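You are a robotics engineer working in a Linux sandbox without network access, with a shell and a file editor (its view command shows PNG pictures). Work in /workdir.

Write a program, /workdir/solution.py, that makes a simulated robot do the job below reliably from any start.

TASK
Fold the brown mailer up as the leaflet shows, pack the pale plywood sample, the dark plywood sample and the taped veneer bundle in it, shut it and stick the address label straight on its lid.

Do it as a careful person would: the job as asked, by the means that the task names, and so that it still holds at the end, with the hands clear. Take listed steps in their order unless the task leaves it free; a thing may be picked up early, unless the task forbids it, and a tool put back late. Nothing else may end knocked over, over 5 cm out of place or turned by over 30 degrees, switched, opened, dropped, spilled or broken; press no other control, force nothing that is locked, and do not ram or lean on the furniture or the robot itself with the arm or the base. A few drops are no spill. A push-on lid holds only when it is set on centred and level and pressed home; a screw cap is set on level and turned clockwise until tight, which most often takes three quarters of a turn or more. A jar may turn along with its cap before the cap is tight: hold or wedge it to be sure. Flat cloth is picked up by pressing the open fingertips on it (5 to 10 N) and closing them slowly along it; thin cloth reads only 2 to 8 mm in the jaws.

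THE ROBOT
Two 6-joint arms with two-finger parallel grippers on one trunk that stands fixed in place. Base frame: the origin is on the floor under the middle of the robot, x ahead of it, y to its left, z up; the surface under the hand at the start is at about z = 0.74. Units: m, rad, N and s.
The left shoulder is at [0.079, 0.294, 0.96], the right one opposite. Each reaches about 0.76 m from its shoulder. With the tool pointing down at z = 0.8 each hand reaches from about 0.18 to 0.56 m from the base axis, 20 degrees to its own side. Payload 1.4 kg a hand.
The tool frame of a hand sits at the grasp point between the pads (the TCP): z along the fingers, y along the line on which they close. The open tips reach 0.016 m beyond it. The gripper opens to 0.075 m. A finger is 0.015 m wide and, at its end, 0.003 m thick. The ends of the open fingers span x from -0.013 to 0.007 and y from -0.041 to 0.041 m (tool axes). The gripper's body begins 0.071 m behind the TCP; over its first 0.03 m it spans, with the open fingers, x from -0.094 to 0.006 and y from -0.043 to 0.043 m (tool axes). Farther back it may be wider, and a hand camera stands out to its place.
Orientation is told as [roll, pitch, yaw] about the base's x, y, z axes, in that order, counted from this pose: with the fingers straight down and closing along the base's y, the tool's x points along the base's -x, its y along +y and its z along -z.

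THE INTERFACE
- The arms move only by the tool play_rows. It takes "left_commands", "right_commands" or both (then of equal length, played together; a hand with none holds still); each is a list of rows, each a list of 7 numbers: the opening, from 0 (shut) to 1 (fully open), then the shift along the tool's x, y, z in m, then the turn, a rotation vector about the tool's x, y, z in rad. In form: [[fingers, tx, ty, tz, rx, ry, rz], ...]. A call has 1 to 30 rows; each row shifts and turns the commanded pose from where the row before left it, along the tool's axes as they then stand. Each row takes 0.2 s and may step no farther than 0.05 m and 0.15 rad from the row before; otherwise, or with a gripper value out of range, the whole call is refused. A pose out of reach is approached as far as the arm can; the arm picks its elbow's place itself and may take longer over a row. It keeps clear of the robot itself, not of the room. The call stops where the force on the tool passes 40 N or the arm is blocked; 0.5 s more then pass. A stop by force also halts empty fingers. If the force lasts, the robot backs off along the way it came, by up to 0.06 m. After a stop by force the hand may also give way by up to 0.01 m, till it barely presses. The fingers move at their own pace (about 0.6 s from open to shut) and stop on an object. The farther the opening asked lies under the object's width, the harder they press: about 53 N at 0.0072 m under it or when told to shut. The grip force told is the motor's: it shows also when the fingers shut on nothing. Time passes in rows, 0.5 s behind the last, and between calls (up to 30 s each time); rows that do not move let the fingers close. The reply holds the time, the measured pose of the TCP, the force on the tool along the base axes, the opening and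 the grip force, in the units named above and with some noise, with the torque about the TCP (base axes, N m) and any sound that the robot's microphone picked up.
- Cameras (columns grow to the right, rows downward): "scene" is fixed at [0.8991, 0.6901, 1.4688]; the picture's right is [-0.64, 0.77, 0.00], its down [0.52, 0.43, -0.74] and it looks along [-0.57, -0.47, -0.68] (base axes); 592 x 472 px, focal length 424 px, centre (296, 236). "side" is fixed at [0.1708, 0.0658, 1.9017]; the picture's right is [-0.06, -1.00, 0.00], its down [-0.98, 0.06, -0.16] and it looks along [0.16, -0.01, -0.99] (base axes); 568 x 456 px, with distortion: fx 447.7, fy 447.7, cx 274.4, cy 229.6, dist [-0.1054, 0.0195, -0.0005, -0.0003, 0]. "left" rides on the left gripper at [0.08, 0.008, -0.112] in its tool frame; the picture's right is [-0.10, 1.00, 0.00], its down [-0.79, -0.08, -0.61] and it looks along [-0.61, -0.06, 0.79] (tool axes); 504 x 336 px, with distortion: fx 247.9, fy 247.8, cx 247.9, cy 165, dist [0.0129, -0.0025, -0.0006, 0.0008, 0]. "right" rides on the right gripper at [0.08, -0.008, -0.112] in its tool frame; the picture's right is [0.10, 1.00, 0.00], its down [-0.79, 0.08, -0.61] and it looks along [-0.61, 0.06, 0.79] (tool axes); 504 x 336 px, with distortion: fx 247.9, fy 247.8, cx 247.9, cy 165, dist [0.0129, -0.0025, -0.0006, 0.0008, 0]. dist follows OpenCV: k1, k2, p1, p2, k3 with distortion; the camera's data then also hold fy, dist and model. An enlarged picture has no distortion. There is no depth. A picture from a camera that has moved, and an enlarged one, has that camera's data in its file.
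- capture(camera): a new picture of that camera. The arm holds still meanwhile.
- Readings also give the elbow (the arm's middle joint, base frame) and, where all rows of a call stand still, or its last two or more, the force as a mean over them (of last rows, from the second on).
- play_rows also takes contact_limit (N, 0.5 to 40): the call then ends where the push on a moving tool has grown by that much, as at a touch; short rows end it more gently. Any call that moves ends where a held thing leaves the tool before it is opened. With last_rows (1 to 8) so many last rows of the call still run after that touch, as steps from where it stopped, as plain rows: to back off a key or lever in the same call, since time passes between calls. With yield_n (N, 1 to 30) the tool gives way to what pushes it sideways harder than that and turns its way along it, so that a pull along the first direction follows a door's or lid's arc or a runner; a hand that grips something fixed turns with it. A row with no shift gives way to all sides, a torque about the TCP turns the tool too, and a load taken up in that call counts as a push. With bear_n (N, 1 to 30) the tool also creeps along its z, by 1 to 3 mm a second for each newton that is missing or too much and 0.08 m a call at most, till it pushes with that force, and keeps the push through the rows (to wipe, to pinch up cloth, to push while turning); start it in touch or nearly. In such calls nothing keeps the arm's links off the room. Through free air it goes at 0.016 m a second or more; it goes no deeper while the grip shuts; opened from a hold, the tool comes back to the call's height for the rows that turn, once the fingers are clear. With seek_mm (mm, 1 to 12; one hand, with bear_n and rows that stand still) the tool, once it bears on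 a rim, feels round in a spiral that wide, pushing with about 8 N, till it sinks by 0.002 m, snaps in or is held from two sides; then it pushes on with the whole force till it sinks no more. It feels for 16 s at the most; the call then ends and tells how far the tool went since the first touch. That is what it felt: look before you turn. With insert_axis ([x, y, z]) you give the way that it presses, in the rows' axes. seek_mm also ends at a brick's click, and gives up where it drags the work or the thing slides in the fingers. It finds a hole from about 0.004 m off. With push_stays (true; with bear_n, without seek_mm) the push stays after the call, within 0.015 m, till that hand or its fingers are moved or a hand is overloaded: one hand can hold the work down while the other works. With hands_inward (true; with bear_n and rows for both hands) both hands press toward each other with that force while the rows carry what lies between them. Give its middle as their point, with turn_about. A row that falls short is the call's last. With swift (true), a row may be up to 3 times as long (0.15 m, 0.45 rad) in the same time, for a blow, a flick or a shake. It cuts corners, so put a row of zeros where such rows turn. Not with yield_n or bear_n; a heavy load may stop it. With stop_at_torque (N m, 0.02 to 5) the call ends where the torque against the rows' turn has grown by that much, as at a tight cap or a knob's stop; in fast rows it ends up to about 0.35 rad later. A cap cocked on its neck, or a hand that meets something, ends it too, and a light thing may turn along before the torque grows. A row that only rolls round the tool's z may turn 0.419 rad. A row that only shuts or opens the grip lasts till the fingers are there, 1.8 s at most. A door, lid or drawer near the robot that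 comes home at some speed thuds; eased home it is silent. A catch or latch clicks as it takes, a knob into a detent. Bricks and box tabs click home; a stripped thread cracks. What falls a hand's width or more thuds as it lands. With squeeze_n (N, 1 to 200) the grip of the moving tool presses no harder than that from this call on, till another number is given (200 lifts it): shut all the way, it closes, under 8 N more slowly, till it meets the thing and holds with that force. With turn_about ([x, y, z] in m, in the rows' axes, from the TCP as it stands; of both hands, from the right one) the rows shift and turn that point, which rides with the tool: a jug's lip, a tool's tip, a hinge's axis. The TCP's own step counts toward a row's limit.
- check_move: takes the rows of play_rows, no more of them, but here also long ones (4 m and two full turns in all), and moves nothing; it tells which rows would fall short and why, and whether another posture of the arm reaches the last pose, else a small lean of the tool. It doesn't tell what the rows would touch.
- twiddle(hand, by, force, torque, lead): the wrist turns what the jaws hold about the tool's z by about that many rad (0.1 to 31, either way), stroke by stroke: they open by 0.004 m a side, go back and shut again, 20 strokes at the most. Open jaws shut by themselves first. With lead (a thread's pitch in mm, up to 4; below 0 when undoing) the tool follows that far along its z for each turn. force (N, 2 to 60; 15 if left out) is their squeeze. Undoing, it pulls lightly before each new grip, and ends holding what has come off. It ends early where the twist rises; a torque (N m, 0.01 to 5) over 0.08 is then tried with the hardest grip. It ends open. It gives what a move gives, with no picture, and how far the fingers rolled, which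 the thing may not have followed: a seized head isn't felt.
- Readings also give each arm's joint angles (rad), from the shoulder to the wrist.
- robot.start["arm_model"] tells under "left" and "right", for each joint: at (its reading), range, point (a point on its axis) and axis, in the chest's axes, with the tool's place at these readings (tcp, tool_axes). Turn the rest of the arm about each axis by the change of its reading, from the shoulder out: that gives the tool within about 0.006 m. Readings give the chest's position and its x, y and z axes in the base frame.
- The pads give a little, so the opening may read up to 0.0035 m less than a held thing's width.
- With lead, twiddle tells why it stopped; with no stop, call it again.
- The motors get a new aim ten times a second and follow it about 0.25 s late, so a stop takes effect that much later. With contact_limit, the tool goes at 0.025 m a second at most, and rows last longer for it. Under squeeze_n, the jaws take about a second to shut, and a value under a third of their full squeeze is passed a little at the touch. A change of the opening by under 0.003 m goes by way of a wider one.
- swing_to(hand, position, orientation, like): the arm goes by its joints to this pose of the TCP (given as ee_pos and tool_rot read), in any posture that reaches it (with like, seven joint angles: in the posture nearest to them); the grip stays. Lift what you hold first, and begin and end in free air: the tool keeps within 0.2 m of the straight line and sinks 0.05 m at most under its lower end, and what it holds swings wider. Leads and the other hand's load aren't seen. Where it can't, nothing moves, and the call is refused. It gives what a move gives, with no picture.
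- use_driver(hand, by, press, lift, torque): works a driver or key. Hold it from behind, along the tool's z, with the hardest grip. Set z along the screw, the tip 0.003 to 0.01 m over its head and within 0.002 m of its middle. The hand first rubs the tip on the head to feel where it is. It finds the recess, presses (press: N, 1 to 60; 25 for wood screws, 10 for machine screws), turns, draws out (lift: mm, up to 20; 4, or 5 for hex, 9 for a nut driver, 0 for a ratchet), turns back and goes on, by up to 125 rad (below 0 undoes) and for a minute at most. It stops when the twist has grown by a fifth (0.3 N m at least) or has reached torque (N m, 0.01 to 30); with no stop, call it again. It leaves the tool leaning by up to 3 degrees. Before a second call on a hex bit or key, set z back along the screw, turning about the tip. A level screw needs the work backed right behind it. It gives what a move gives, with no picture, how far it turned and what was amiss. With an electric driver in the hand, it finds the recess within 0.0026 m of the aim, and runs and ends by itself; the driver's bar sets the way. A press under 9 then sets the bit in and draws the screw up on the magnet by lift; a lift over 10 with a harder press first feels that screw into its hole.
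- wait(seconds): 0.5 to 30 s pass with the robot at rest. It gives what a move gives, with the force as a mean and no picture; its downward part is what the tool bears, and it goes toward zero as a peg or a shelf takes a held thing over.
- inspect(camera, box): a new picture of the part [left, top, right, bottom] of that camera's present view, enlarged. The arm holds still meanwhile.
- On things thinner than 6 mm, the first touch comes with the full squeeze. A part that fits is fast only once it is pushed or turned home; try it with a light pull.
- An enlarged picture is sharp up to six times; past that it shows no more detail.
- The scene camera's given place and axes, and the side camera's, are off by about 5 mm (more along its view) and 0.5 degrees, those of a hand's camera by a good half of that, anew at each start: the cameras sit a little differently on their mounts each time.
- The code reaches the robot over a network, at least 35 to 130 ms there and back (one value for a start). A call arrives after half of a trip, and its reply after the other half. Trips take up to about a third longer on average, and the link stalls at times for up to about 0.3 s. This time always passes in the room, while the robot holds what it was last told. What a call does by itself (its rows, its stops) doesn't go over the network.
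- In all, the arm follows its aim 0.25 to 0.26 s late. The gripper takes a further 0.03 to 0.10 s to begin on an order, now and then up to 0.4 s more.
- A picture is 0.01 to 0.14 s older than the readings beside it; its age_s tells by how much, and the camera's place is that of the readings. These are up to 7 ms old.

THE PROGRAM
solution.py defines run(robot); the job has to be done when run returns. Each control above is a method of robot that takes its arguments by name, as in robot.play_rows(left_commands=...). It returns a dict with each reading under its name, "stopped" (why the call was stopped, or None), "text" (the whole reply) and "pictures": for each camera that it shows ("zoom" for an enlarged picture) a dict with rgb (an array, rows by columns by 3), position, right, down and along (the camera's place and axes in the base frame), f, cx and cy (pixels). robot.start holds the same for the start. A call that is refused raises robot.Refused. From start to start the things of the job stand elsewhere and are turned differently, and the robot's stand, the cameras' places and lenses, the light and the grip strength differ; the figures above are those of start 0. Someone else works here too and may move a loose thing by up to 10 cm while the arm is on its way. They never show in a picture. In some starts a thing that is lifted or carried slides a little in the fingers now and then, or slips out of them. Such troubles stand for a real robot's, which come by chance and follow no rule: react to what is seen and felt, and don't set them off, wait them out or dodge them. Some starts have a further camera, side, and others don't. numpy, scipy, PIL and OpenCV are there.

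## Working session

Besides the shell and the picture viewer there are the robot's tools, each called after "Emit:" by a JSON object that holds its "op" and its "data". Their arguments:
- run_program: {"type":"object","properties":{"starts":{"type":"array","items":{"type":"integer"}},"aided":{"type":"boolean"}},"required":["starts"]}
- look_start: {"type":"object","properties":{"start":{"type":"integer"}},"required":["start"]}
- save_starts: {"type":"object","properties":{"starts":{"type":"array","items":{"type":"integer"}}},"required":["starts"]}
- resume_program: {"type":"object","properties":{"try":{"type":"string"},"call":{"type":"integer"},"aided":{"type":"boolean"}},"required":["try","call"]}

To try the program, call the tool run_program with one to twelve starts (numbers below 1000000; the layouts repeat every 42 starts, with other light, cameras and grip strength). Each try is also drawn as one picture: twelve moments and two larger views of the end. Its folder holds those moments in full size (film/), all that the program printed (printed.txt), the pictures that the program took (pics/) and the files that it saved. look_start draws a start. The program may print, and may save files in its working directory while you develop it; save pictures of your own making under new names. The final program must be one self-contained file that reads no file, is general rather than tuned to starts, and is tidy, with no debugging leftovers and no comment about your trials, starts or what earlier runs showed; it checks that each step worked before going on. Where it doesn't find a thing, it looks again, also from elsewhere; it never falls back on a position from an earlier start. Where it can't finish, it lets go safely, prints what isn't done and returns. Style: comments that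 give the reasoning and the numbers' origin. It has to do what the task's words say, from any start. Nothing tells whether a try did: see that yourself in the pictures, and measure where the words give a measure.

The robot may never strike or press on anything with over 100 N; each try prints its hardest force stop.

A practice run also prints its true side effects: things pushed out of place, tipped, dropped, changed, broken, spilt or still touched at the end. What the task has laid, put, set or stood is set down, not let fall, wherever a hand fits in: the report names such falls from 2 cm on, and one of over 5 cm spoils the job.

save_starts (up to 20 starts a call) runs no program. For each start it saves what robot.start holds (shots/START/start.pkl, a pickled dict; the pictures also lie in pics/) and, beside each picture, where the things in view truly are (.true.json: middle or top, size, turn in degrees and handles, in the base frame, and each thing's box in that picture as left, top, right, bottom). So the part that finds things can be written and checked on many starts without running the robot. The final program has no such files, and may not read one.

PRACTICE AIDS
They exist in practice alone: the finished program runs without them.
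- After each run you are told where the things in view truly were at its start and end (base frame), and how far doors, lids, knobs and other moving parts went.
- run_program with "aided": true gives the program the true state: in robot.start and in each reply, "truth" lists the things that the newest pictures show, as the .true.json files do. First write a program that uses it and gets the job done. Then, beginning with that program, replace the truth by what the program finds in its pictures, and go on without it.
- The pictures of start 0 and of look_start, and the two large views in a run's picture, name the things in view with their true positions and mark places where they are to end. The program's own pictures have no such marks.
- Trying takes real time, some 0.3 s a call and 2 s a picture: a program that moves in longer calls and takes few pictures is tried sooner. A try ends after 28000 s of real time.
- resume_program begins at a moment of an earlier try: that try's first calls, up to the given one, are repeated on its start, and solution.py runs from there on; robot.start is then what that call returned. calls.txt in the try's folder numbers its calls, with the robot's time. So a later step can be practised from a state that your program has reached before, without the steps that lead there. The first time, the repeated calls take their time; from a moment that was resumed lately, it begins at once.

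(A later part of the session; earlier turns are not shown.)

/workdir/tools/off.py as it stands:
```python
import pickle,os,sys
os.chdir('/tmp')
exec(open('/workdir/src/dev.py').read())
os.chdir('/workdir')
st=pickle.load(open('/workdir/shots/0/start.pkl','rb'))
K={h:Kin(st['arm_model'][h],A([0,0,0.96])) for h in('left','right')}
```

```bash
cd /workdir; cat src/lib.py src/geo.py
```

```text
import numpy as np, cv2, time, copy, pickle, os, re
from scipy.spatial.transform import Rotation as Rot
np.set_printoptions(precision=1,suppress=True,linewidth=200)
A=np.array; rad=np.radians; deg=np.degrees; norm=np.linalg.norm
START=int((os.path.basename(os.getcwd())+'start0').split('start')[1]); VAR=START//42
LOG=open('log.txt','w'); REC=open('rec.pkl','wb')
def log(*a): print(*a,file=LOG,flush=True)
def unit(v): v=A(v,float); return v/norm(v)
def expm(v): return cv2.Rodrigues(A(v,float))[0]
def logm(R): return Rot.from_matrix(R).as_rotvec()
def rot(ax,d): return expm(unit(ax)*rad(d))
def frame(z,x):
    z=unit(z); x=unit(A(x,float)-z*(z@A(x,float))); return np.stack([x,np.cross(z,x),z],1)
def dirv(tilt,az): return A([np.sin(rad(tilt))*np.cos(rad(az)),np.sin(rad(tilt))*np.sin(rad(az)),-np.cos(rad(tilt))])
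def aim(tilt,az,roll=0):
    """tool pointing toward az, tilt from straight down; roll 0 has the camera underneath/behind, +90 on the left of the pointing way"""
    return frame(dirv(tilt,az),dirv(tilt-90,az))@rot(Z,roll)
X,Y,Z=np.eye(3)
TIP=A([2.,0,15]); KJ=A([80,80,80,10,10,10.]); DEAD=rad([.24,.68,.42,.3,.4,.4]); TABLE=740.; GIVE=A([.001,.001,.0008,.006,.006,.006])
LIM=A([[-2.583,3.019],[-1.536,2.059],[.035,3.054],[-1.536,1.536],[.035,3.107],[-2.059,2.059]])
LEFT,RIGHT=-1,1; NAME={LEFT:'left',RIGHT:'right'}
L1,L2,L3,KINK,WRIST=264.,252.3,73.5,.2405,A([44.,0,167.])
class Short(Exception): pass
class Stopped(Short): pass
def fk(h,q):
    """place and axes of the tool, and a point on each joint's axis and that axis, for joint angles q[...,6]"""
    q1,q2,q3,q4,q5,q6=np.moveaxis(q[...,None],-2,0); sin,cos=np.sin,np.cos
    er=X*cos(h*q1)+Y*sin(h*q1); et=Y*cos(h*q1)-X*sin(h*q1); d=lambda a:er*sin(a)+Z*cos(a); ph=q2+q3+q4
    p0=A([60,-300*h,960.])+0*er; p1=p0+20*er; p2=p1+L1*d(q2); p3=p2+L2*d(q2+q3-KINK); w=p3+L3*d(ph)
    x=d(ph+np.pi/2); y=et*sin(q5)-h*d(ph)*cos(q5); z=h*et*cos(q5)+d(ph)*sin(q5)
    R=np.stack([x*cos(q6)+h*y*sin(q6),y*cos(q6)-h*x*sin(q6),z],-1)
    return w+R@WRIST,R,np.stack([p0,p1,p2,p3,w,w],-2),np.stack([h*Z+0*er,et,et,et,h*x,h*z],-2)
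def ik(h,p,R):
    """joint angles for poses p[...,3], R[...,3,3] and the least distance to a joint's end (below 0: out of reach)"""
    w=p-R@WRIST-[60,-300*h,960]; az=np.arctan2(w[...,1],w[...,0]); er=np.stack([np.cos(az),np.sin(az),0*az],-1); et=np.cross(Z,er)
    dot=lambda a,b:(a*b).sum(-1); x,z=R[...,0],R[...,2]
    be=np.arcsin(np.clip(dot(z,et),-1,1)); ph=np.arctan2(dot(z,er),z[...,2])%(2*np.pi)
    n=-er*np.cos(ph)[...,None]+Z*np.sin(ph)[...,None]; ro=np.arctan2(dot(x,np.cross(n,z)),-dot(x,n))
    r=dot(w,er)-20-L3*np.sin(ph); u=w[...,2]-L3*np.cos(ph); c=(r*r+u*u-L1*L1-L2*L2)/(2*L1*L2); e=np.arccos(np.clip(c,-1,1))
    q2=np.arctan2(r,u)-np.arctan2(L2*np.sin(e),L1+L2*np.cos(e)); q=np.stack([h*az,q2,e+KINK,ph-q2-e-KINK,np.pi/2-h*be,h*ro],-1)
    return q,np.minimum(np.minimum(q-LIM[:,0],LIM[:,1]-q).min(-1),2*(.97-c))
class G:
    """goal of a hand: tool point pt at p with axes R (box frame), opening g in mm, pressing with F"""
    def __init__(s,p,R,g=0,F=(0,0,0),pt=TIP): s.p=A(p,float); s.R=R; s.g=g; s.F=A(F,float); s.pt=A(pt,float)
    def but(s,**k):
        d=dict(p=s.p,R=s.R,g=s.g,F=s.F,pt=s.pt); d.update(k); return G(**d)
    def by(s,*d,**k): return s.but(p=s.p+A(d),**k)
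    def side(s,h):
        if h==RIGHT: return s
        m=A([-1,1,1]); t=A([1,-1,1]); return G(s.p*m,m[:,None]*s.R*t,s.g,s.F*m,s.pt*t)
def mount(h): return frame([-.609,h*.0597,.791],[h*.0975,.9952,0]),A([80,-8.*h,-111.6])
def weight(O,W,hand):
    """torque of the arm's own weight about each joint, N m"""
    c=A([O[0],(O[1]+O[2])/2,(O[2]+O[3])/2,O[4],O[4],hand]); m=A([0,1.2,1,.5,0,.9])*.00981
    M=np.cumsum(m[::-1])[::-1]; lever=np.cumsum((c*m[:,None])[::-1],0)[::-1]-O*M[:,None]
    return lever[:,0]*W[:,1]-lever[:,1]*W[:,0]
# spread of the hidden errors: joint zeros, joint give per N m, joint play, link lengths, base tilt, base shift, camera turn, camera shift
SPREAD=np.r_[rad([2,1.5,1.5,2.5,1.5,4]),0,.001,.001,.005,.005,0,rad([.06]*6),[2]*5,rad([.5,.5]),12,12,4,rad([.25]*3),3,3,3]
USUAL=np.r_[[0]*6,0,.0009,.0005,.005,.005,0,rad([-.13,-.04,-.01,0,-.07,-.04]),[0]*16]
def true_pose(h,q,play,cal):
    p,R,O,W=fk(h,q); p,R,O,W=fk(h,q+cal[:6]+cal[6:12]*weight(O,W,p+R@[-44,0,-90.])+cal[12:18]*play/DEAD)
    d=O[1:5]-O[:4]; p=p+cal[18:22]@(d/norm(d,axis=1)[:,None])+cal[22]*W[1]; Q=expm([cal[23],cal[24],0])
    return O[0]+Q@(p-O[0])+cal[25:28],Q@R
def true_camera(h,q,play,cal):
    p,R=true_pose(h,q,play,cal); Rm,pm=mount(h); return R@expm(cal[28:31])@Rm,p+R@(pm+cal[31:34])
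class Arm:
    def __init__(s,h,start): s.h=h; s.cal=USUAL.copy(); s.doubt=np.eye(len(USUAL)); s.read(start); s.g=s.opening; s.rest(); s.astray=False
    def pose(s,q): return true_pose(s.h,q,s.play,s.cal)
    def solve(s,p,R,q):
        """joint readings that truly put the tool at p, R; q is a posture near by"""
        for _ in range(2):
            pt,Rt=s.pose(q); pn,Rn,_,_=fk(s.h,q); q,m=ik(s.h,p+pn-pt,R@Rt.T@Rn)
        return q,m
    def read(s,l):
        n=NAME[s.h]; s.qm=np.delete(A(l[n+'_joint angles']),2); s.opening=l[n+'_opening']*1000; s.force=A(l[n+'_force']); s.grip=l[n+'_grasp_force']
    def rest(s): s.q=s.qm.copy(); s.qc=s.qm.copy(); s.F=np.zeros(3); s.play=np.zeros(6); s.bend=np.zeros(6); s.trim=np.zeros(6); s.pt=TIP
    def state(s): return {k:getattr(s,k) for k in('q','qc','F','play','bend','trim','pt','g','cal')}
class Rig:
    def __init__(s,robot):
        s.r=robot; s.last=robot.start; s.arm={h:Arm(h,robot.start) for h in NAME}; s.th={}; s.ang={}; s.handle=None; s.nz=0; s.clicks=0
        s.cams=dict(robot.start['pictures'])
        if CMD:
            for h in NAME: s.arm[h].__dict__.update(CMD[h])
            s.th,s.ang=CMD['th'],CMD['ang']; s.set(*CMD['box'])
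        s.truth()
    def truth(s):
        for t in s.last.get('truth',[]):
            s.th[t['name']]=t
            if 'now' in t: s.ang[''.join(w[0] for w in t['name'].split()[2:])]=t['now']
    def box(s):
        m=s.th['brown mailer']; s.set(m['centre'][0]*1000,m['centre'][1]*1000,m['yaw']); s.blocks={}; s.things={}
        for n,t in s.th.items():
            c=A(t['centre'])*1000 if 'centre' in t else 0
            if n=='address label':
                s.things['label']=(*c[:2],t['yaw']); s.feeder=getattr(s,'feeder',None) or Block([*(c+38*rot(Z,t['yaw'])@Y)[:2],777],t['yaw'],[72,71,44]); s.blocks['feeder']=s.feeder; s.blocks['label']=Block(c,t['yaw'],[45,57,10])
            elif 'sample' in n or 'bundle' in n: k=n.split()[0]; s.things[k]=(*c[:2],t['yaw']); s.blocks[k]=Block(c,t['yaw'],A(t['size'])*500)
    def set(s,x,y,yaw): s.c=A([x,y,TABLE]); s.yaw=yaw; s.M=rot(Z,yaw)
    def into(s,g,pose):
        """a goal given in the frame of a thing at this pose, in the mailer's frame"""
        M=s.M.T@rot(Z,pose[2]); return g.but(p=s.M.T@([*pose[:2],TABLE]-s.c)+M@g.p,R=M@g.R,F=M@g.F)
    def world(s,x,y,yaw): return (*(s.c+s.M@[x,y,0])[:2],s.yaw+yaw)
    def at(s,h,pt=TIP):
        p,R=s.arm[h].pose(s.arm[h].qm-s.arm[h].bend); return s.M.T@(p+R@pt-s.c)
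    def axes(s,h): return s.M.T@s.arm[h].pose(s.arm[h].qm-s.arm[h].bend)[1]
    def goal(s,h,pt=TIP):
        a=s.arm[h]; p,R=a.pose(a.q); return G(s.M.T@(p+R@pt-s.c),s.M.T@R,a.g,s.M.T@a.F,pt)
    def need(s,h):
        """the further force that would bring the tool point to its goal"""
        a=s.arm[h]; p,R,O,W=fk(h,a.q); J=np.cross(W,p+R@a.pt-O); C=J.T@(J/KJ[:,None])/1000+1.5*np.eye(3)
        return s.M.T@np.linalg.solve(C,s.M@(s.goal(h,a.pt).p-s.at(h,a.pt)))
    def go(s,T,v=40,tag='',hold=0,w=0.12,rows=1,tries=1,**k):
        T={h:(g if isinstance(g,list) else [g]) for h,g in T.items()}
        seq={h:[] for h in T}; cur={h:s.arm[h].state() for h in T}
        for i in range(max(map(len,T.values()))):
            n=rows; leg={}
            for h,gs in T.items():
                g=gs[min(i,len(gs)-1)]; c=cur[h]; p,R=s.arm[h].pose(c['q']); p=p+R@g.pt
                dp=s.c+s.M@g.p-p; dr=logm(R.T@s.M@g.R); dF=s.M@g.F-c['F']; leg[h]=(g,p,R,dp,dr,dF,c['F'],c['g'],c['pt'])
                n=max(n,int(np.ceil(max(norm(dp)/v,norm(dr)/w,norm(dF)/5)-1e-3)))
            for h,(g,p,R,dp,dr,dF,F0,g0,pt0) in leg.items():
                for j in range(1,n+1):
                    u=j/n; c=cur[h]; Q=R@expm(dr*u); P=p+dp*u; q,m=s.arm[h].solve(P-Q@g.pt,Q,c['q'])
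                    if m<-.03: raise Short(f'{tag} {h} ik {deg(m):.0f} leg {i} {deg(q).round()}')
                    pn,Rn,O,W=fk(h,q); F=F0+dF*u; play=np.clip(c['play']+2*(q-c['q']),-DEAD,DEAD)
                    J=np.cross(W,pn+Rn@(pt0+(g.pt-pt0)*u)-O); tau=J@F/1000; tau*=min(1,92/(norm(tau*(1/KJ+GIVE)@J)+1e-6))
                    qc=np.clip(q+play+c['trim']+tau*(1/KJ+GIVE),LIM[:,0]+.01,LIM[:,1]-.01)
                    cur[h]=dict(q=q,bend=tau*GIVE,trim=c['trim'],qc=qc,F=F,play=play,pt=g.pt,g=g0+(g.g-g0)*u); seq[h].append(cur[h])
        for h in seq: seq[h]+=[seq[h][-1]]*hold
        others={h:s.goal(h,a.pt) for h,a in s.arm.items() if h not in T and a.F.any()}
        try: s.play(seq,tag,**k)
        except Stopped:
            tries+=.75*('left the tool' in s.last['text'])
            if tries<1: raise
            if others: s.go(others,tries=.9)
            left={h:g[int(np.argmin([norm(e.p-s.at(h,e.pt)) for e in g])):] for h,g in T.items()}; s.go(left,v=v*.7,tag=tag,hold=hold,w=w,tries=tries-1,**k)
    def exact(s,h,g,within=1.2,**k):
        """goes to a goal in free air and takes out what the joints' friction leaves"""
        s.go({h:g},**k); a=s.arm[h]
        for _ in range(4):
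            if max(norm(s.at(h,pt)-s.goal(h,pt).p) for pt in(TIP+Y*a.g/2,TIP-Y*a.g/2))<within: break
            e=np.clip(a.q-a.qm,-.02,.02); s.play({h:[dict(a.state(),trim=a.trim+e,qc=a.qc+e)]},'')
    def grip(s,h,g,hold=1,**k):
        a=s.arm[h]; s.go({h:s.goal(h,a.pt).but(g=g)},hold=hold,**k)
    def joints(s,Q,g=None,tag=''):
        seq={}
        for h,way in Q.items():
            a=s.arm[h]; q0,play=a.q,a.play; seq[h]=[]
            for q in np.atleast_2d(way):
                play=np.clip(play+2*(q-q0),-DEAD,DEAD); n=int(np.ceil(np.abs(q-q0).max()/.1))
                seq[h]+=[dict(q=v,qc=v+play,F=np.zeros(3),play=play,bend=np.zeros(6),trim=np.zeros(6),pt=TIP,g=a.g if g is None else g) for v in np.linspace(q0,q,n+1)[1:]]; q0=q
        n=max(map(len,seq.values()))
        if n: s.play({h:v+v[-1:]*(n-len(v)) for h,v in seq.items() if v},tag)
    def anchor(s,h):
        """rows are relative; after one that fell short, a swing to the present pose makes the commanded pose known again"""
        a=s.arm[h]; p,R,_,_=fk(h,a.qc); before=a.qm-a.qc
        try: s.last={**s.last,**s.r.swing_to(hand=NAME[h],position=list(p/1000),orientation=list(Rot.from_matrix(R@np.diag([-1,1,-1])).as_euler('xyz')),like=list(np.insert(a.qc,2,0)))}
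        except s.r.Refused as e: a.astray=True; return log('anchor refused',e)
        a.read(s.last); a.astray=False; log('anchor',s.last['t'],deg(before),deg(a.qm-a.qc),s.last['stopped'] or '')
    def balls(s,h): a=s.arm[h]; return balls(h,a.q+a.cal[:6],a.g)+a.cal[25:28].astype(np.float32)
    def play(s,seq,tag,**k):
        T=seq; h=list(T)[0]
        steps=[]; first=prev={h:s.arm[h].state() for h in T}
        for i in range(len(seq[h])):
            ends={h:(fk(h,prev[h]['qc']),fk(h,seq[h][i]['qc'])) for h in T}
            n=int(np.ceil(max(max(norm(b[0]-a[0])/48,norm(logm(a[1].T@b[1]))/.145,1e-3) for a,b in ends.values())))
            for j in range(1,n+1): steps.append({h:dict(seq[h][i],qc=prev[h]['qc']+(seq[h][i]['qc']-prev[h]['qc'])*j/n) for h in T})
            prev={h:seq[h][i] for h in T}
        for i in range(0,len(steps),30):
            kw={NAME[h]+'_commands':[] for h in T}
            for st in steps[i:i+30]:
                for h,c in st.items():
                    a=s.arm[h]; p,R,_,_=fk(h,a.qc); p1,R1,_,_=fk(h,c['qc']); a.__dict__.update(c)
                    kw[NAME[h]+'_commands'].append([float(np.clip(c['g']/75,0,1)),*(R.T@(p1-p)/1000),*logm(R.T@R1)])
            s.last=s.r.play_rows(**kw,**k); s.truth()
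            for a in s.arm.values(): a.read(s.last)
            extra=[l for l in s.last['text'].split('\n') if len(l)>100 or not l.startswith(('t:','left_','right_','chest','left joints','right joints','stops so far'))]
            if extra: log('   !!',' | '.join(extra)[:400])
            reset=any('commanded pose is now' in l for l in extra)
            text=s.last['text']; s.clicks+='click' in text
            if reset:
                for h in s.arm: s.arm[h].rest(); s.anchor(h)
                s.last['text']=text
            pickle.dump((tag,{**{h:a.state() for h,a in s.arm.items()},'th':s.th,'ang':s.ang,'box':(*s.c[:2],s.yaw)},{a:b for a,b in s.last.items() if a!='pictures'}),REC); REC.flush()
            if reset: s.show(tag,T); log('   q',deg(s.arm[h].qm).round()); raise Stopped('stopped')
            short=re.findall(r'(left|right) hand out of reach.*?row (\d+).*?short by ([\d.]+) m',s.last['text'])
            if short:
                k=i+min(int(row) for _,row,_ in short)-1
                for h in T:
                    a=s.arm[h]; a.__dict__.update(steps[k]); before=steps[k-1][h] if k else first[h]; lack=max([float(m)*1000 for n,_,m in short if n==NAME[h]],default=0)
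                    a.qc=a.qc+(before['qc']-a.qc)*min(1,lack/(norm(fk(h,a.qc)[0]-fk(h,before['qc'])[0])+1e-6)); a.astray=a.astray or lack>0
                s.show(tag,T)
                if not all(norm(s.arm[h].F)>3 for h in T): raise Short('short')
                return
        if tag: s.show(tag,T)
    def follow(s,h,goals,cap=5,tags=None,**k):
        dF=np.zeros(3)
        for i,g in enumerate(goals):
            s.go({h:g.but(F=g.F+dF)},tag=f'{tags}{i}' if tags else '',**k); dF=dF+.7*s.need(h); dF*=min(1,cap/norm(dF))
    def show(s,tag='',T=(LEFT,RIGHT)):
        o=f"{tag} {s.last['t']}"; f=lambda v:' '.join(f'{x:.0f}' for x in v)
        for h in T:
            a=s.arm[h]; t=s.at(h,a.pt)
            o+=f" {NAME[h][0].upper()}[{f(t)}] d[{f(t-s.goal(h,a.pt).p)}] F[{f(s.M.T@a.force)}]"+(f" o{a.opening:.0f}" if a.opening>.5 else '')
        if 'brown mailer' in s.th:
            m=s.th['brown mailer']; t=f" box[{f(s.M.T@(A(m['centre'])*1000-s.c))}]{m['yaw']-s.yaw:.0f}/{m['tilt']}".replace('-0','0')
            if t!=getattr(s,'bt',''): o+=t
            s.bt=t
        old=getattr(s,'shown',{}); log(o.replace('-0','0'),' '.join(f'{k}={v:.0f}' for k,v in sorted(s.ang.items()) if abs(v-old.get(k,0))>1.9))
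        s.shown={k:(v if abs(v-old.get(k,0))>1.9 else old.get(k,0)) for k,v in s.ang.items()}
    def zoom(s,cam,p=(0,0,30),w=400):
        if cam not in s.cams or cam in NAME.values(): s.cams.update(s.r.capture(camera=cam)['pictures'])
        s.nz+=1
        c=s.cams[cam]; d=(s.c+s.M@A(p,float))/1000-c['position']; z=d@c['along']; u=A([c['cx'],c['cy']])+c['f']*A([d@c['right'],d@c['down']])/z
        h=w/1000*c['f']/z/2; H,Wd=c['rgb'].shape[:2]
        s.last={**s.last,**s.r.inspect(camera=cam,box=[max(0,int(u[0]-h)),max(0,int(u[1]-h*.8)),min(Wd,int(u[0]+h)),min(H,int(u[1]+h*.8))])}; s.truth()
# ---- blank model (mm, box frame; origin on the table under the middle of the base) ----
def _mirror(half): return half+[(-x,y) for x,y in half[::-1]]
def _arc(cx,cy,r,a,b,n=4): return [(cx+r*np.cos(t),cy+r*np.sin(t)) for t in rad(np.linspace(a,b,n))]
PANELS={
 'base':(None,None,None,_mirror([(103.3,-61.5),(103.3,61.5)])),
 'fw':('base',(0,-61.5),(0,-1),_mirror([(0,-114.6),(7.8,-117.8),(11,-125.6),(101.2,-125.6),(101.2,-61.5)])[:-1]),
 'bw':('base',(0,61.5),(0,1),_mirror([(101.2,61.5),(101.2,124.3)])),
 'l':('bw',(0,124.3),(0,1),_mirror([(93.4,124.3),(93.4,244.2)])),
 'tf':('l',(0,244.2),(0,1),_mirror([(88.2,244.2)]+_arc(65.2,280.2,23,0,90))),
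}
for _n,_s in (('r',1),('l',-1)):
    _m=lambda P,t=1:[(_s*x,t*y) for x,y in P]
    _ear=[(100,66),(154.6,66),(158.6,70),(158.6,107.6),(133.4,121.2),(100,123.6)]
    PANELS[_n+'fe']=('fw',(_s*100,0),(_s,0),_m(_ear,-1))
    PANELS[_n+'be']=('bw',(_s*100,0),(_s,0),_m(_ear))
    PANELS[_n+'ow']=('base',(_s*103.3,0),(_s,0),_m([(103.3,-63.2),(166.3,-63.2),(166.3,63.2),(103.3,63.2)]))
    PANELS[_n+'wt']=(_n+'ow',(_s*166.3,0),(_s,0),_m([(166.3,-59),(173.1,-59),(173.1,59),(166.3,59)]))
    PANELS[_n+'iw']=(_n+'wt',(_s*173.1,0),(_s,0),_m([(173.1,-58.8),(235.8,-56.2),(235.8,56.2),(173.1,58.8)]))
    PANELS[_n+'lw']=('l',(_s*92,0),(_s,0),_m([(92,238.8),(147,220),(147,178.8),(132.6,155.6),(120.6,140.8),(110.6,133.6),(100.6,129.6),(92,128.4)]))
def fold(ang):
    """rotation and shift that take each flat panel's points to where they are at these crease angles"""
    T={}
    for n,(par,at,out,_) in PANELS.items():
        if par is None: T[n]=(np.eye(3),np.zeros(3)); continue
        h=A([at[0],at[1],1.5]); R=rot([out[1],-out[0],0],ang.get(n,0)); Rp,tp=T[par]
        T[n]=(Rp@R,Rp@(h-R@h)+tp)
    return T
def on(ang,n,x,y,z=1.5): R,t=fold(ang)[n]; return R@A([x,y,z])+t
```

```bash
cd /workdir; cat src/plan.py
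```

```text
# ---- room for the hands ----
def half_planes(poly):
    hull=cv2.convexHull(A(poly,np.float32))[:,0]; d=np.roll(hull,-1,0)-hull; n=d[:,::-1]*[1,-1]/norm(d,axis=1)[:,None]
    return n.astype(np.float32),(n*hull).sum(1).astype(np.float32)
SIDES={n:half_planes(p[3]) for n,p in PANELS.items()}
# a finger as balls: x, z, radius (half its thickness there)
FINGER=A([(x,z,r) for z,r,xs in((6,2,(5,-9)),(-4,2.7,(4,-7,-16)),(-14,3.7,(3,-10,-22)),(-27,6.3,(1,-14,-28)),(-41,9.5,(-2,-20,-36)),(-55,11.5,(-5,-28,-52,-76))) for x in xs])
BODY=A([(x,y,-76,14) for x in(-80,-56,-32,-8) for y in(-31,0,31)]+[(-44,0,z,32) for z in(-108,-140,-172)]+[(82,0,-114,22),(50,0,-121,12),(20,0,-125,12)],float)
FOREARM=np.linspace(0,1,6)[:,None]; MOTOR=A([[45],[68]])
RADIUS=np.r_[FINGER[:,2],FINGER[:,2],BODY[:,3],[34]*len(MOTOR),[38]*len(FOREARM)].astype(np.float32)
BEHIND=TIP[2]-np.r_[FINGER[:,1],FINGER[:,1],BODY[:,2],[-180]*len(MOTOR),[-250]*len(FOREARM)]
WANT=np.clip(.11*BEHIND,1,20).astype(np.float32)
BULK=BEHIND>50
def balls(h,q,opening):
    p,R,O,W=fk(h,q); f=np.vstack([np.c_[FINGER[:,0],s*(opening/2+FINGER[:,2]),FINGER[:,1]] for s in(1,-1)]+[BODY[:,:3]])
    return np.concatenate([p[...,None,:]+f@np.swapaxes(R,-1,-2),O[...,4:5,:]-h*MOTOR*W[...,4:5,:],O[...,2:3,:]+FOREARM*(O[...,3:4,:]-O[...,2:3,:])],-2).astype(np.float32)
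class Block:
    def __init__(s,centre,yaw,half): s.c=A(centre,np.float32); s.R=rot(Z,yaw).astype(np.float32); s.half=A(half,np.float32)
    def away(s,P): return norm(np.maximum(np.abs((P-s.c)@s.R)-s.half,0),axis=-1)
ROBOT=[Block([0,0,885],0,[165,420,55])]
def room(b,B,ang,touch=(),detail=False,metric=False):
    """the least clearance of each set of balls B, as a share of what is wanted; the finger ends may touch the panels in touch"""
    gaps={'table':B[...,2]-TABLE,'robot':np.where(BEHIND<200,ROBOT[0].away(B),999),**{n:k.away(B) for n,k in b.blocks.items()}}; P=B.reshape(-1,3).T
    for n,(R,t) in fold(ang).items():
        side,reach=SIDES[n]; W=b.M@R@np.c_[np.r_[side.T,[0*reach]],Z]; d=W.T.astype(np.float32)@P-((b.c+b.M@t)@W+[*reach,1.5]).astype(np.float32)[:,None]
        gaps[n]=(np.sqrt(np.maximum(d[:-1].max(0),0)**2+d[-1]**2)-1.5).reshape(B.shape[:-1])
    for n in touch: gaps[n][...,BEHIND<touch[n]]=999
    if metric: return np.minimum.reduce(list(gaps.values())).min(-1)
    if detail: return {n:(round(float(((g-RADIUS)/WANT).min()),1),int(BEHIND[((g-RADIUS)/WANT).argmin()])) for n,g in gaps.items() if ((g-RADIUS)/WANT).min()<1}
    return ((np.minimum.reduce(list(gaps.values()))-RADIUS)/WANT).min(-1)
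def apart(B,C):
    """the gap between each arm B[k] and the other arm C"""
    if not B.size: return np.zeros(B.shape[:-2])
    B=B[...,BULK,:]; C=C[BULK]; d=(B*B).sum(-1)[...,None]+(C*C).sum(-1)-2*B@C.T
    return (np.sqrt(np.maximum(d,0))-RADIUS[BULK,None]-RADIUS[BULK]).min((-1,-2))
def cramp(share): return np.where(share<.3,np.inf,4*np.maximum(1.3-share,0)**2)
def crowd(gap): return np.where(gap<25,np.inf,(np.maximum(70-gap,0)/25)**2)
def rate(b,h,p,R,opening,ang,touch=(),pt=TIP):
    """joint angles, balls and cost of poses with the tool point pt at p; the cost is infinite where the arm can't be"""
    R=b.M@R; q,m=ik(h,b.c+p@b.M.T-R@pt-b.arm[h].cal[25:28],R); qr=q-b.arm[h].cal[:6]; m=deg(np.minimum(np.minimum(qr-LIM[:,0],LIM[:,1]-qr).min(-1),m+.05))
    ok=m>4; B=np.zeros((len(q),len(RADIUS),3),np.float32); cost=np.full(len(q),np.inf)
    if ok.any(): B[ok]=balls(h,q[ok],opening)+b.arm[h].cal[25:28].astype(np.float32); cost[ok]=cramp(room(b,B[ok],ang,touch))+(np.maximum(18-m[ok],0)/10)**2
    return q,B,cost
POSES=A([aim(t,az,r) for t in range(0,85,12) for az in np.arange(0,360,360/max(1,round(30*np.sin(rad(t))))) for r in range(0,360,15)])
class Stage:
    """a place of the finger tips, the creases' angles at that moment, and how much of the fingers may touch which panels"""
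    def __init__(s,p,ang,touch=(),opening=0,like=None): s.p=A(p,float); s.ang=ang; s.touch=touch; s.opening=opening; s.like=like
    def place(s,R): return s.p+0*R[:,0],s.like(R) if s.like else np.zeros(len(R))
END=A([(x,y*r,z,r) for x,z,r in [(5,13.5,1.4),(-2,13.5,1.4),*FINGER[:14]] for y in(1,-1)],np.float32)
class Contact(Stage):
    """the shut fingers lie against the outer face of panel n at its point x, y, or gap short of it, with their tip or else their flank"""
    def __init__(s,n,x,y,ang,gap=0,also=(),most=13):
        s.R,t=fold(ang)[n]; s.at=A([x,y,0]); s.n=s.R[:,2]; s.gap=gap; s.most=most
        Stage.__init__(s,s.R@s.at+t,ang,{k:60 for k in(n,*also)})
    def off(s,R):
        L=(s.at+(END[:,:3]-TIP)@np.swapaxes(s.R.T@R,1,2)).astype(np.float32).reshape(-1,3); r=np.tile(END[:,3],len(R))
        over=np.any([(SIDES[k][0]@L[:,:2].T-SIDES[k][1][:,None]).max(0)<r for k in s.touch],0)
        return np.where(over,L[:,2]+r,0).reshape(len(R),-1).max(1,initial=0)
    def place(s,R): off=s.off(R); return s.p-(off+s.gap)[:,None]*s.n,np.where(off<s.most,(np.maximum(off-4,0)/(.3*s.most))**2,np.inf)
class Posed(Stage):
    """a stage of a few fixed ways of doing a step; goals has one goal for each way"""
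    def __init__(s,goals,ang,touch=(),like=0): s.goals=goals; s.p=goals[0].p; s.ang=ang; s.touch=touch; s.opening=goals[0].g; s.like=like
def choices(b,h,stages):
    """for each stage the goals that this hand can take, their balls and cost, and the cost of coming from each goal of the stage before"""
    out=[]; before=None
    for s in stages:
        if isinstance(s,Posed): R=A([g.R for g in s.goals]); p=A([g.p+g.R@(TIP-g.pt) for g in s.goals]); like=s.like+np.zeros(len(R))
        else: R=POSES[ik(h,b.c+b.M@s.p-b.M@POSES@TIP,b.M@POSES)[1]>0]; p,like=s.place(R) if len(R) else(R[:,0],A([]))
        k=np.flatnonzero(like<np.inf); q,B,c=rate(b,h,p[k],R[k],s.opening,s.ang,s.touch); c+=like[k]; keep=np.argsort(c)[:min(400,(c<np.inf).sum())]
        if not len(keep): log('   no pose',NAME[h],len(out)); return None
        k,q=k[keep],q[keep]; goals=[s.goals[i] if isinstance(s,Posed) else G(p[i],R[i],s.opening) for i in k]; step=None
        if before:
            turn=deg(np.arccos(np.clip((before[1].reshape(-1,9)@R[k].reshape(-1,9).T-1)/2,-1,1)))
            step=np.where(before[0][:,None]==k,0,np.inf) if isinstance(s,Posed) else np.where(turn<33,turn/30+(turn/25)**2,np.inf)
            swing=np.abs(before[2][:,None]-q[:,3:]).max(-1); step+=np.where(swing<1.2,(np.maximum(swing-.4,0)/.25)**2,np.inf)
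        out.append((goals,B[keep],c[keep],step)); before=k,R[k],q[:,3:]
    return out
def chain(options,other=None,held=99):
    """the cheapest way through the stages (Viterbi): its cost and the goal at each"""
    total=None; back=[]
    for i,(_,B,c,step) in enumerate(options):
        if step is not None: t=total[:,None]+step; back.append(t.argmin(0)); c=c+t.min(0)
        if other is not None and i<held: ok=c<np.inf; c=c.copy(); c[ok]+=crowd(apart(B[ok],other))
        total=c
    way=[total.argmin()]
    for j in back[::-1]: way.append(j[way[-1]])
    return total.min(),[o[0][i] for o,i in zip(options,way[::-1])]
SPOTS=A([(x,y,4.5) for x in(-66,-44,-22,0,22,44,66) for y in(-44,-22,0,22,33,44)])
LEAN=A([aim(t,az,r) for t in(0,14,26,36,46,52) for az in range(0,360,15) for r in(0,180) if t or not r]); LEANS={o:LEAN for o in(40,56,72)}
def holders(b,h,stages,near,most=40):
    """ways for a hand to press on the base through these stages, the better and unlike ones first"""
    found=[]; angs=list({str(s.ang):s.ang for s in stages}.values()); angs.sort(key=lambda a:-sum(a.values())); angs.append({n:a+20*(n[1:] in('fe','be') and a>45) for n,a in angs[0].items()}); tips=A([b.c+b.M@s.p for s in stages],np.float32)
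    for o,R in LEANS.items():
        p=np.repeat(SPOTS,len(R),0); R=np.tile(R,(len(SPOTS),1,1)); q,B,c=rate(b,h,p,R,o,angs[0],{'base':20}); worst=np.zeros(len(c))
        c+=near(p,o)+(1+R[:,2,2])*8; ok=np.flatnonzero(c<np.inf)
        c[ok]+=(np.maximum(110-(norm(B[ok][:,BULK,None]-tips,axis=-1).min(-1)-RADIUS[BULK]).min(-1),0)/25)**2; ok=ok[np.argsort(c[ok])[:500]]
        for ang in angs: worst[ok]=np.maximum(worst[ok],cramp(room(b,B[ok],ang,{'base':20})))
        found+=[(c[i]+2*worst[i],G(p[i],R[i],o),B[i]) for i in ok if worst[i]<np.inf]
    out=[]
    for f in sorted(found,key=lambda f:f[0]):
        if all(np.abs(f[2]-e[2])[BEHIND<200].max()>45 for e in out): out.append(f)
        if len(out)==most: break
    return out
UPRIGHT=87; UP={'fw':{'fw':UPRIGHT},'rbe':{'bw':90,'rbe':88},'lbe':{'bw':90,'lbe':88}}
def wall_grip(way,ang,o=0,F=0):
    n,x,beta,cam=way; k=-1 if n=='fw' else 1; R,t=fold(ang)[n]; g=G(R@[x,k*98,1.5]+t,rot(R[:,2],beta)@frame(-k*R[:,1],cam*R[:,0]),o,-F*Z); g.way=way; return g
def handles(b,h,stages,n,most=30):
    """ways for a hand to hold the mailer from above by its front wall or a back ear, through these stages"""
    xs={'fw':(-62,-32,32,62),'rbe':(132,144),'lbe':(-132,-144)}[n]; ways=[(n,x,beta,cam) for x in xs for beta in range(-50,51,10) for cam in(1,-1)]; touch={n:60}
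    def cost(goals,o,ang): return rate(b,h,A([g.p for g in goals]),A([g.R for g in goals]),o,ang,touch)[1:]
    first=[wall_grip(w,b.ang) for w in ways]; held=[wall_grip(w,UP[n]) for w in ways]; B,c=cost(held,3,bent(b.ang,**UP[n]))
    worst=np.max([cost([g.but(p=g.p-d*g.R[:,2]) for g in goals],28,b.ang)[1] for d,goals in((0,first),(55,first),(55,held))],0); ok=np.flatnonzero(c<np.inf)
    if not len(ok): return []
    for ang in {str(s.ang):s.ang for s in stages}.values(): c[ok]=np.maximum(c[ok],cramp(room(b,B[ok],bent(ang,**UP[n]),touch)))
    c+=worst+A([(beta/40)**2+abs(abs(x)-min(map(abs,xs)))/40 for _,x,beta,_ in ways])
    return [(c[i],held[i],B[i]) for i in np.argsort(c)[:most] if c[i]<np.inf]
def team(b,stages,near,best=(np.inf,),held=99):
    """which hand works and in what poses, and how the other holds the base down"""
    for h in NAME:
        options=choices(b,h,stages)
        if not options: continue
        alone=chain(options)[0]
        if alone>=best[0]: continue
        for c,g,B in holders(b,-h,stages[:held],near) if callable(near) else handles(b,-h,stages,near or'fw'):
            if c+alone>=best[0]: break
            total,Rs=chain(options,B,held)
            if c+total<best[0]: best=c+total,h,g,stages,Rs
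    return best
def travel(b,h,g,opening=None,load=0):
    """takes a hand to a goal in free air: straight by the joints if that is clear, else by way of one or two other postures"""
    a=b.arm[h]; R=b.M@g.R if isinstance(g,G) else None; o=a.g if opening is None else opening; rng=np.random.default_rng(0)
    q1=g if R is None else a.solve(b.c+b.M@g.p-R@g.pt,R,ik(h,b.c+b.M@g.p-R@g.pt,R)[0])[0]; other=b.balls(-h)
    def free(Q):
        B=balls(h,Q+a.cal[:6],max(o,a.g))+a.cal[25:28].astype(np.float32); share=np.minimum(room(b,B,b.ang),apart(B,other)/45)
        if load:
            p,R,_,_=fk(h,Q+a.cal[:6]); L=(p+R@TIP+a.cal[25:28]).astype(np.float32)[...,None,:]+0*B; share=np.minimum(share,(room(b,L,b.ang,metric=True)-load)/10)
        return share
    ends=free(A([a.q,q1])); u=np.linspace(0,1,17)[1:-1,None,None]
    def clear(q0,q1,s0,s1):
        far=want*2.5*np.abs(q1-q0).max(-1); need=np.minimum(np.minimum(s0-.1+u[...,0]*far,s1-.1+(1-u[...,0])*far),want)
        return (free(q0+u*(q1-q0))>=need).all(0)
    d=lambda p,q:norm(p-q,axis=-1); way=None
    for want in(1.6,1.1,.7):
        if clear(a.q[None],q1[None],*ends)[0]: way=[q1]; break
        V=np.clip(a.q+rng.random((500,1))*(q1-a.q)+rng.normal(0,1,(500,6))*rng.uniform(.1,.7,(500,1))-[0,.2,.2,0,0,0],LIM[:,0]+.1,LIM[:,1]-.1)
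        V=V[free(V)>want][:160]; first=clear(a.q,V,ends[0],2); last=clear(V,q1,2,ends[1])
        pairs=sorted((d(a.q,V[i])+d(V[i],V[j])+d(V[j],q1)+.3*(i!=j),i,j) for i in np.flatnonzero(first) for j in np.flatnonzero(last))
        way=next(([V[i],V[j],q1] for _,i,j in pairs[:150] if i==j or clear(V[i][None],V[j][None],2,2)[0]),None)
        if way: break
    else: raise Short(f'no way {NAME[h]} {ends} {first.sum()} {last.sum()}')
    b.joints({h:way},o)
```

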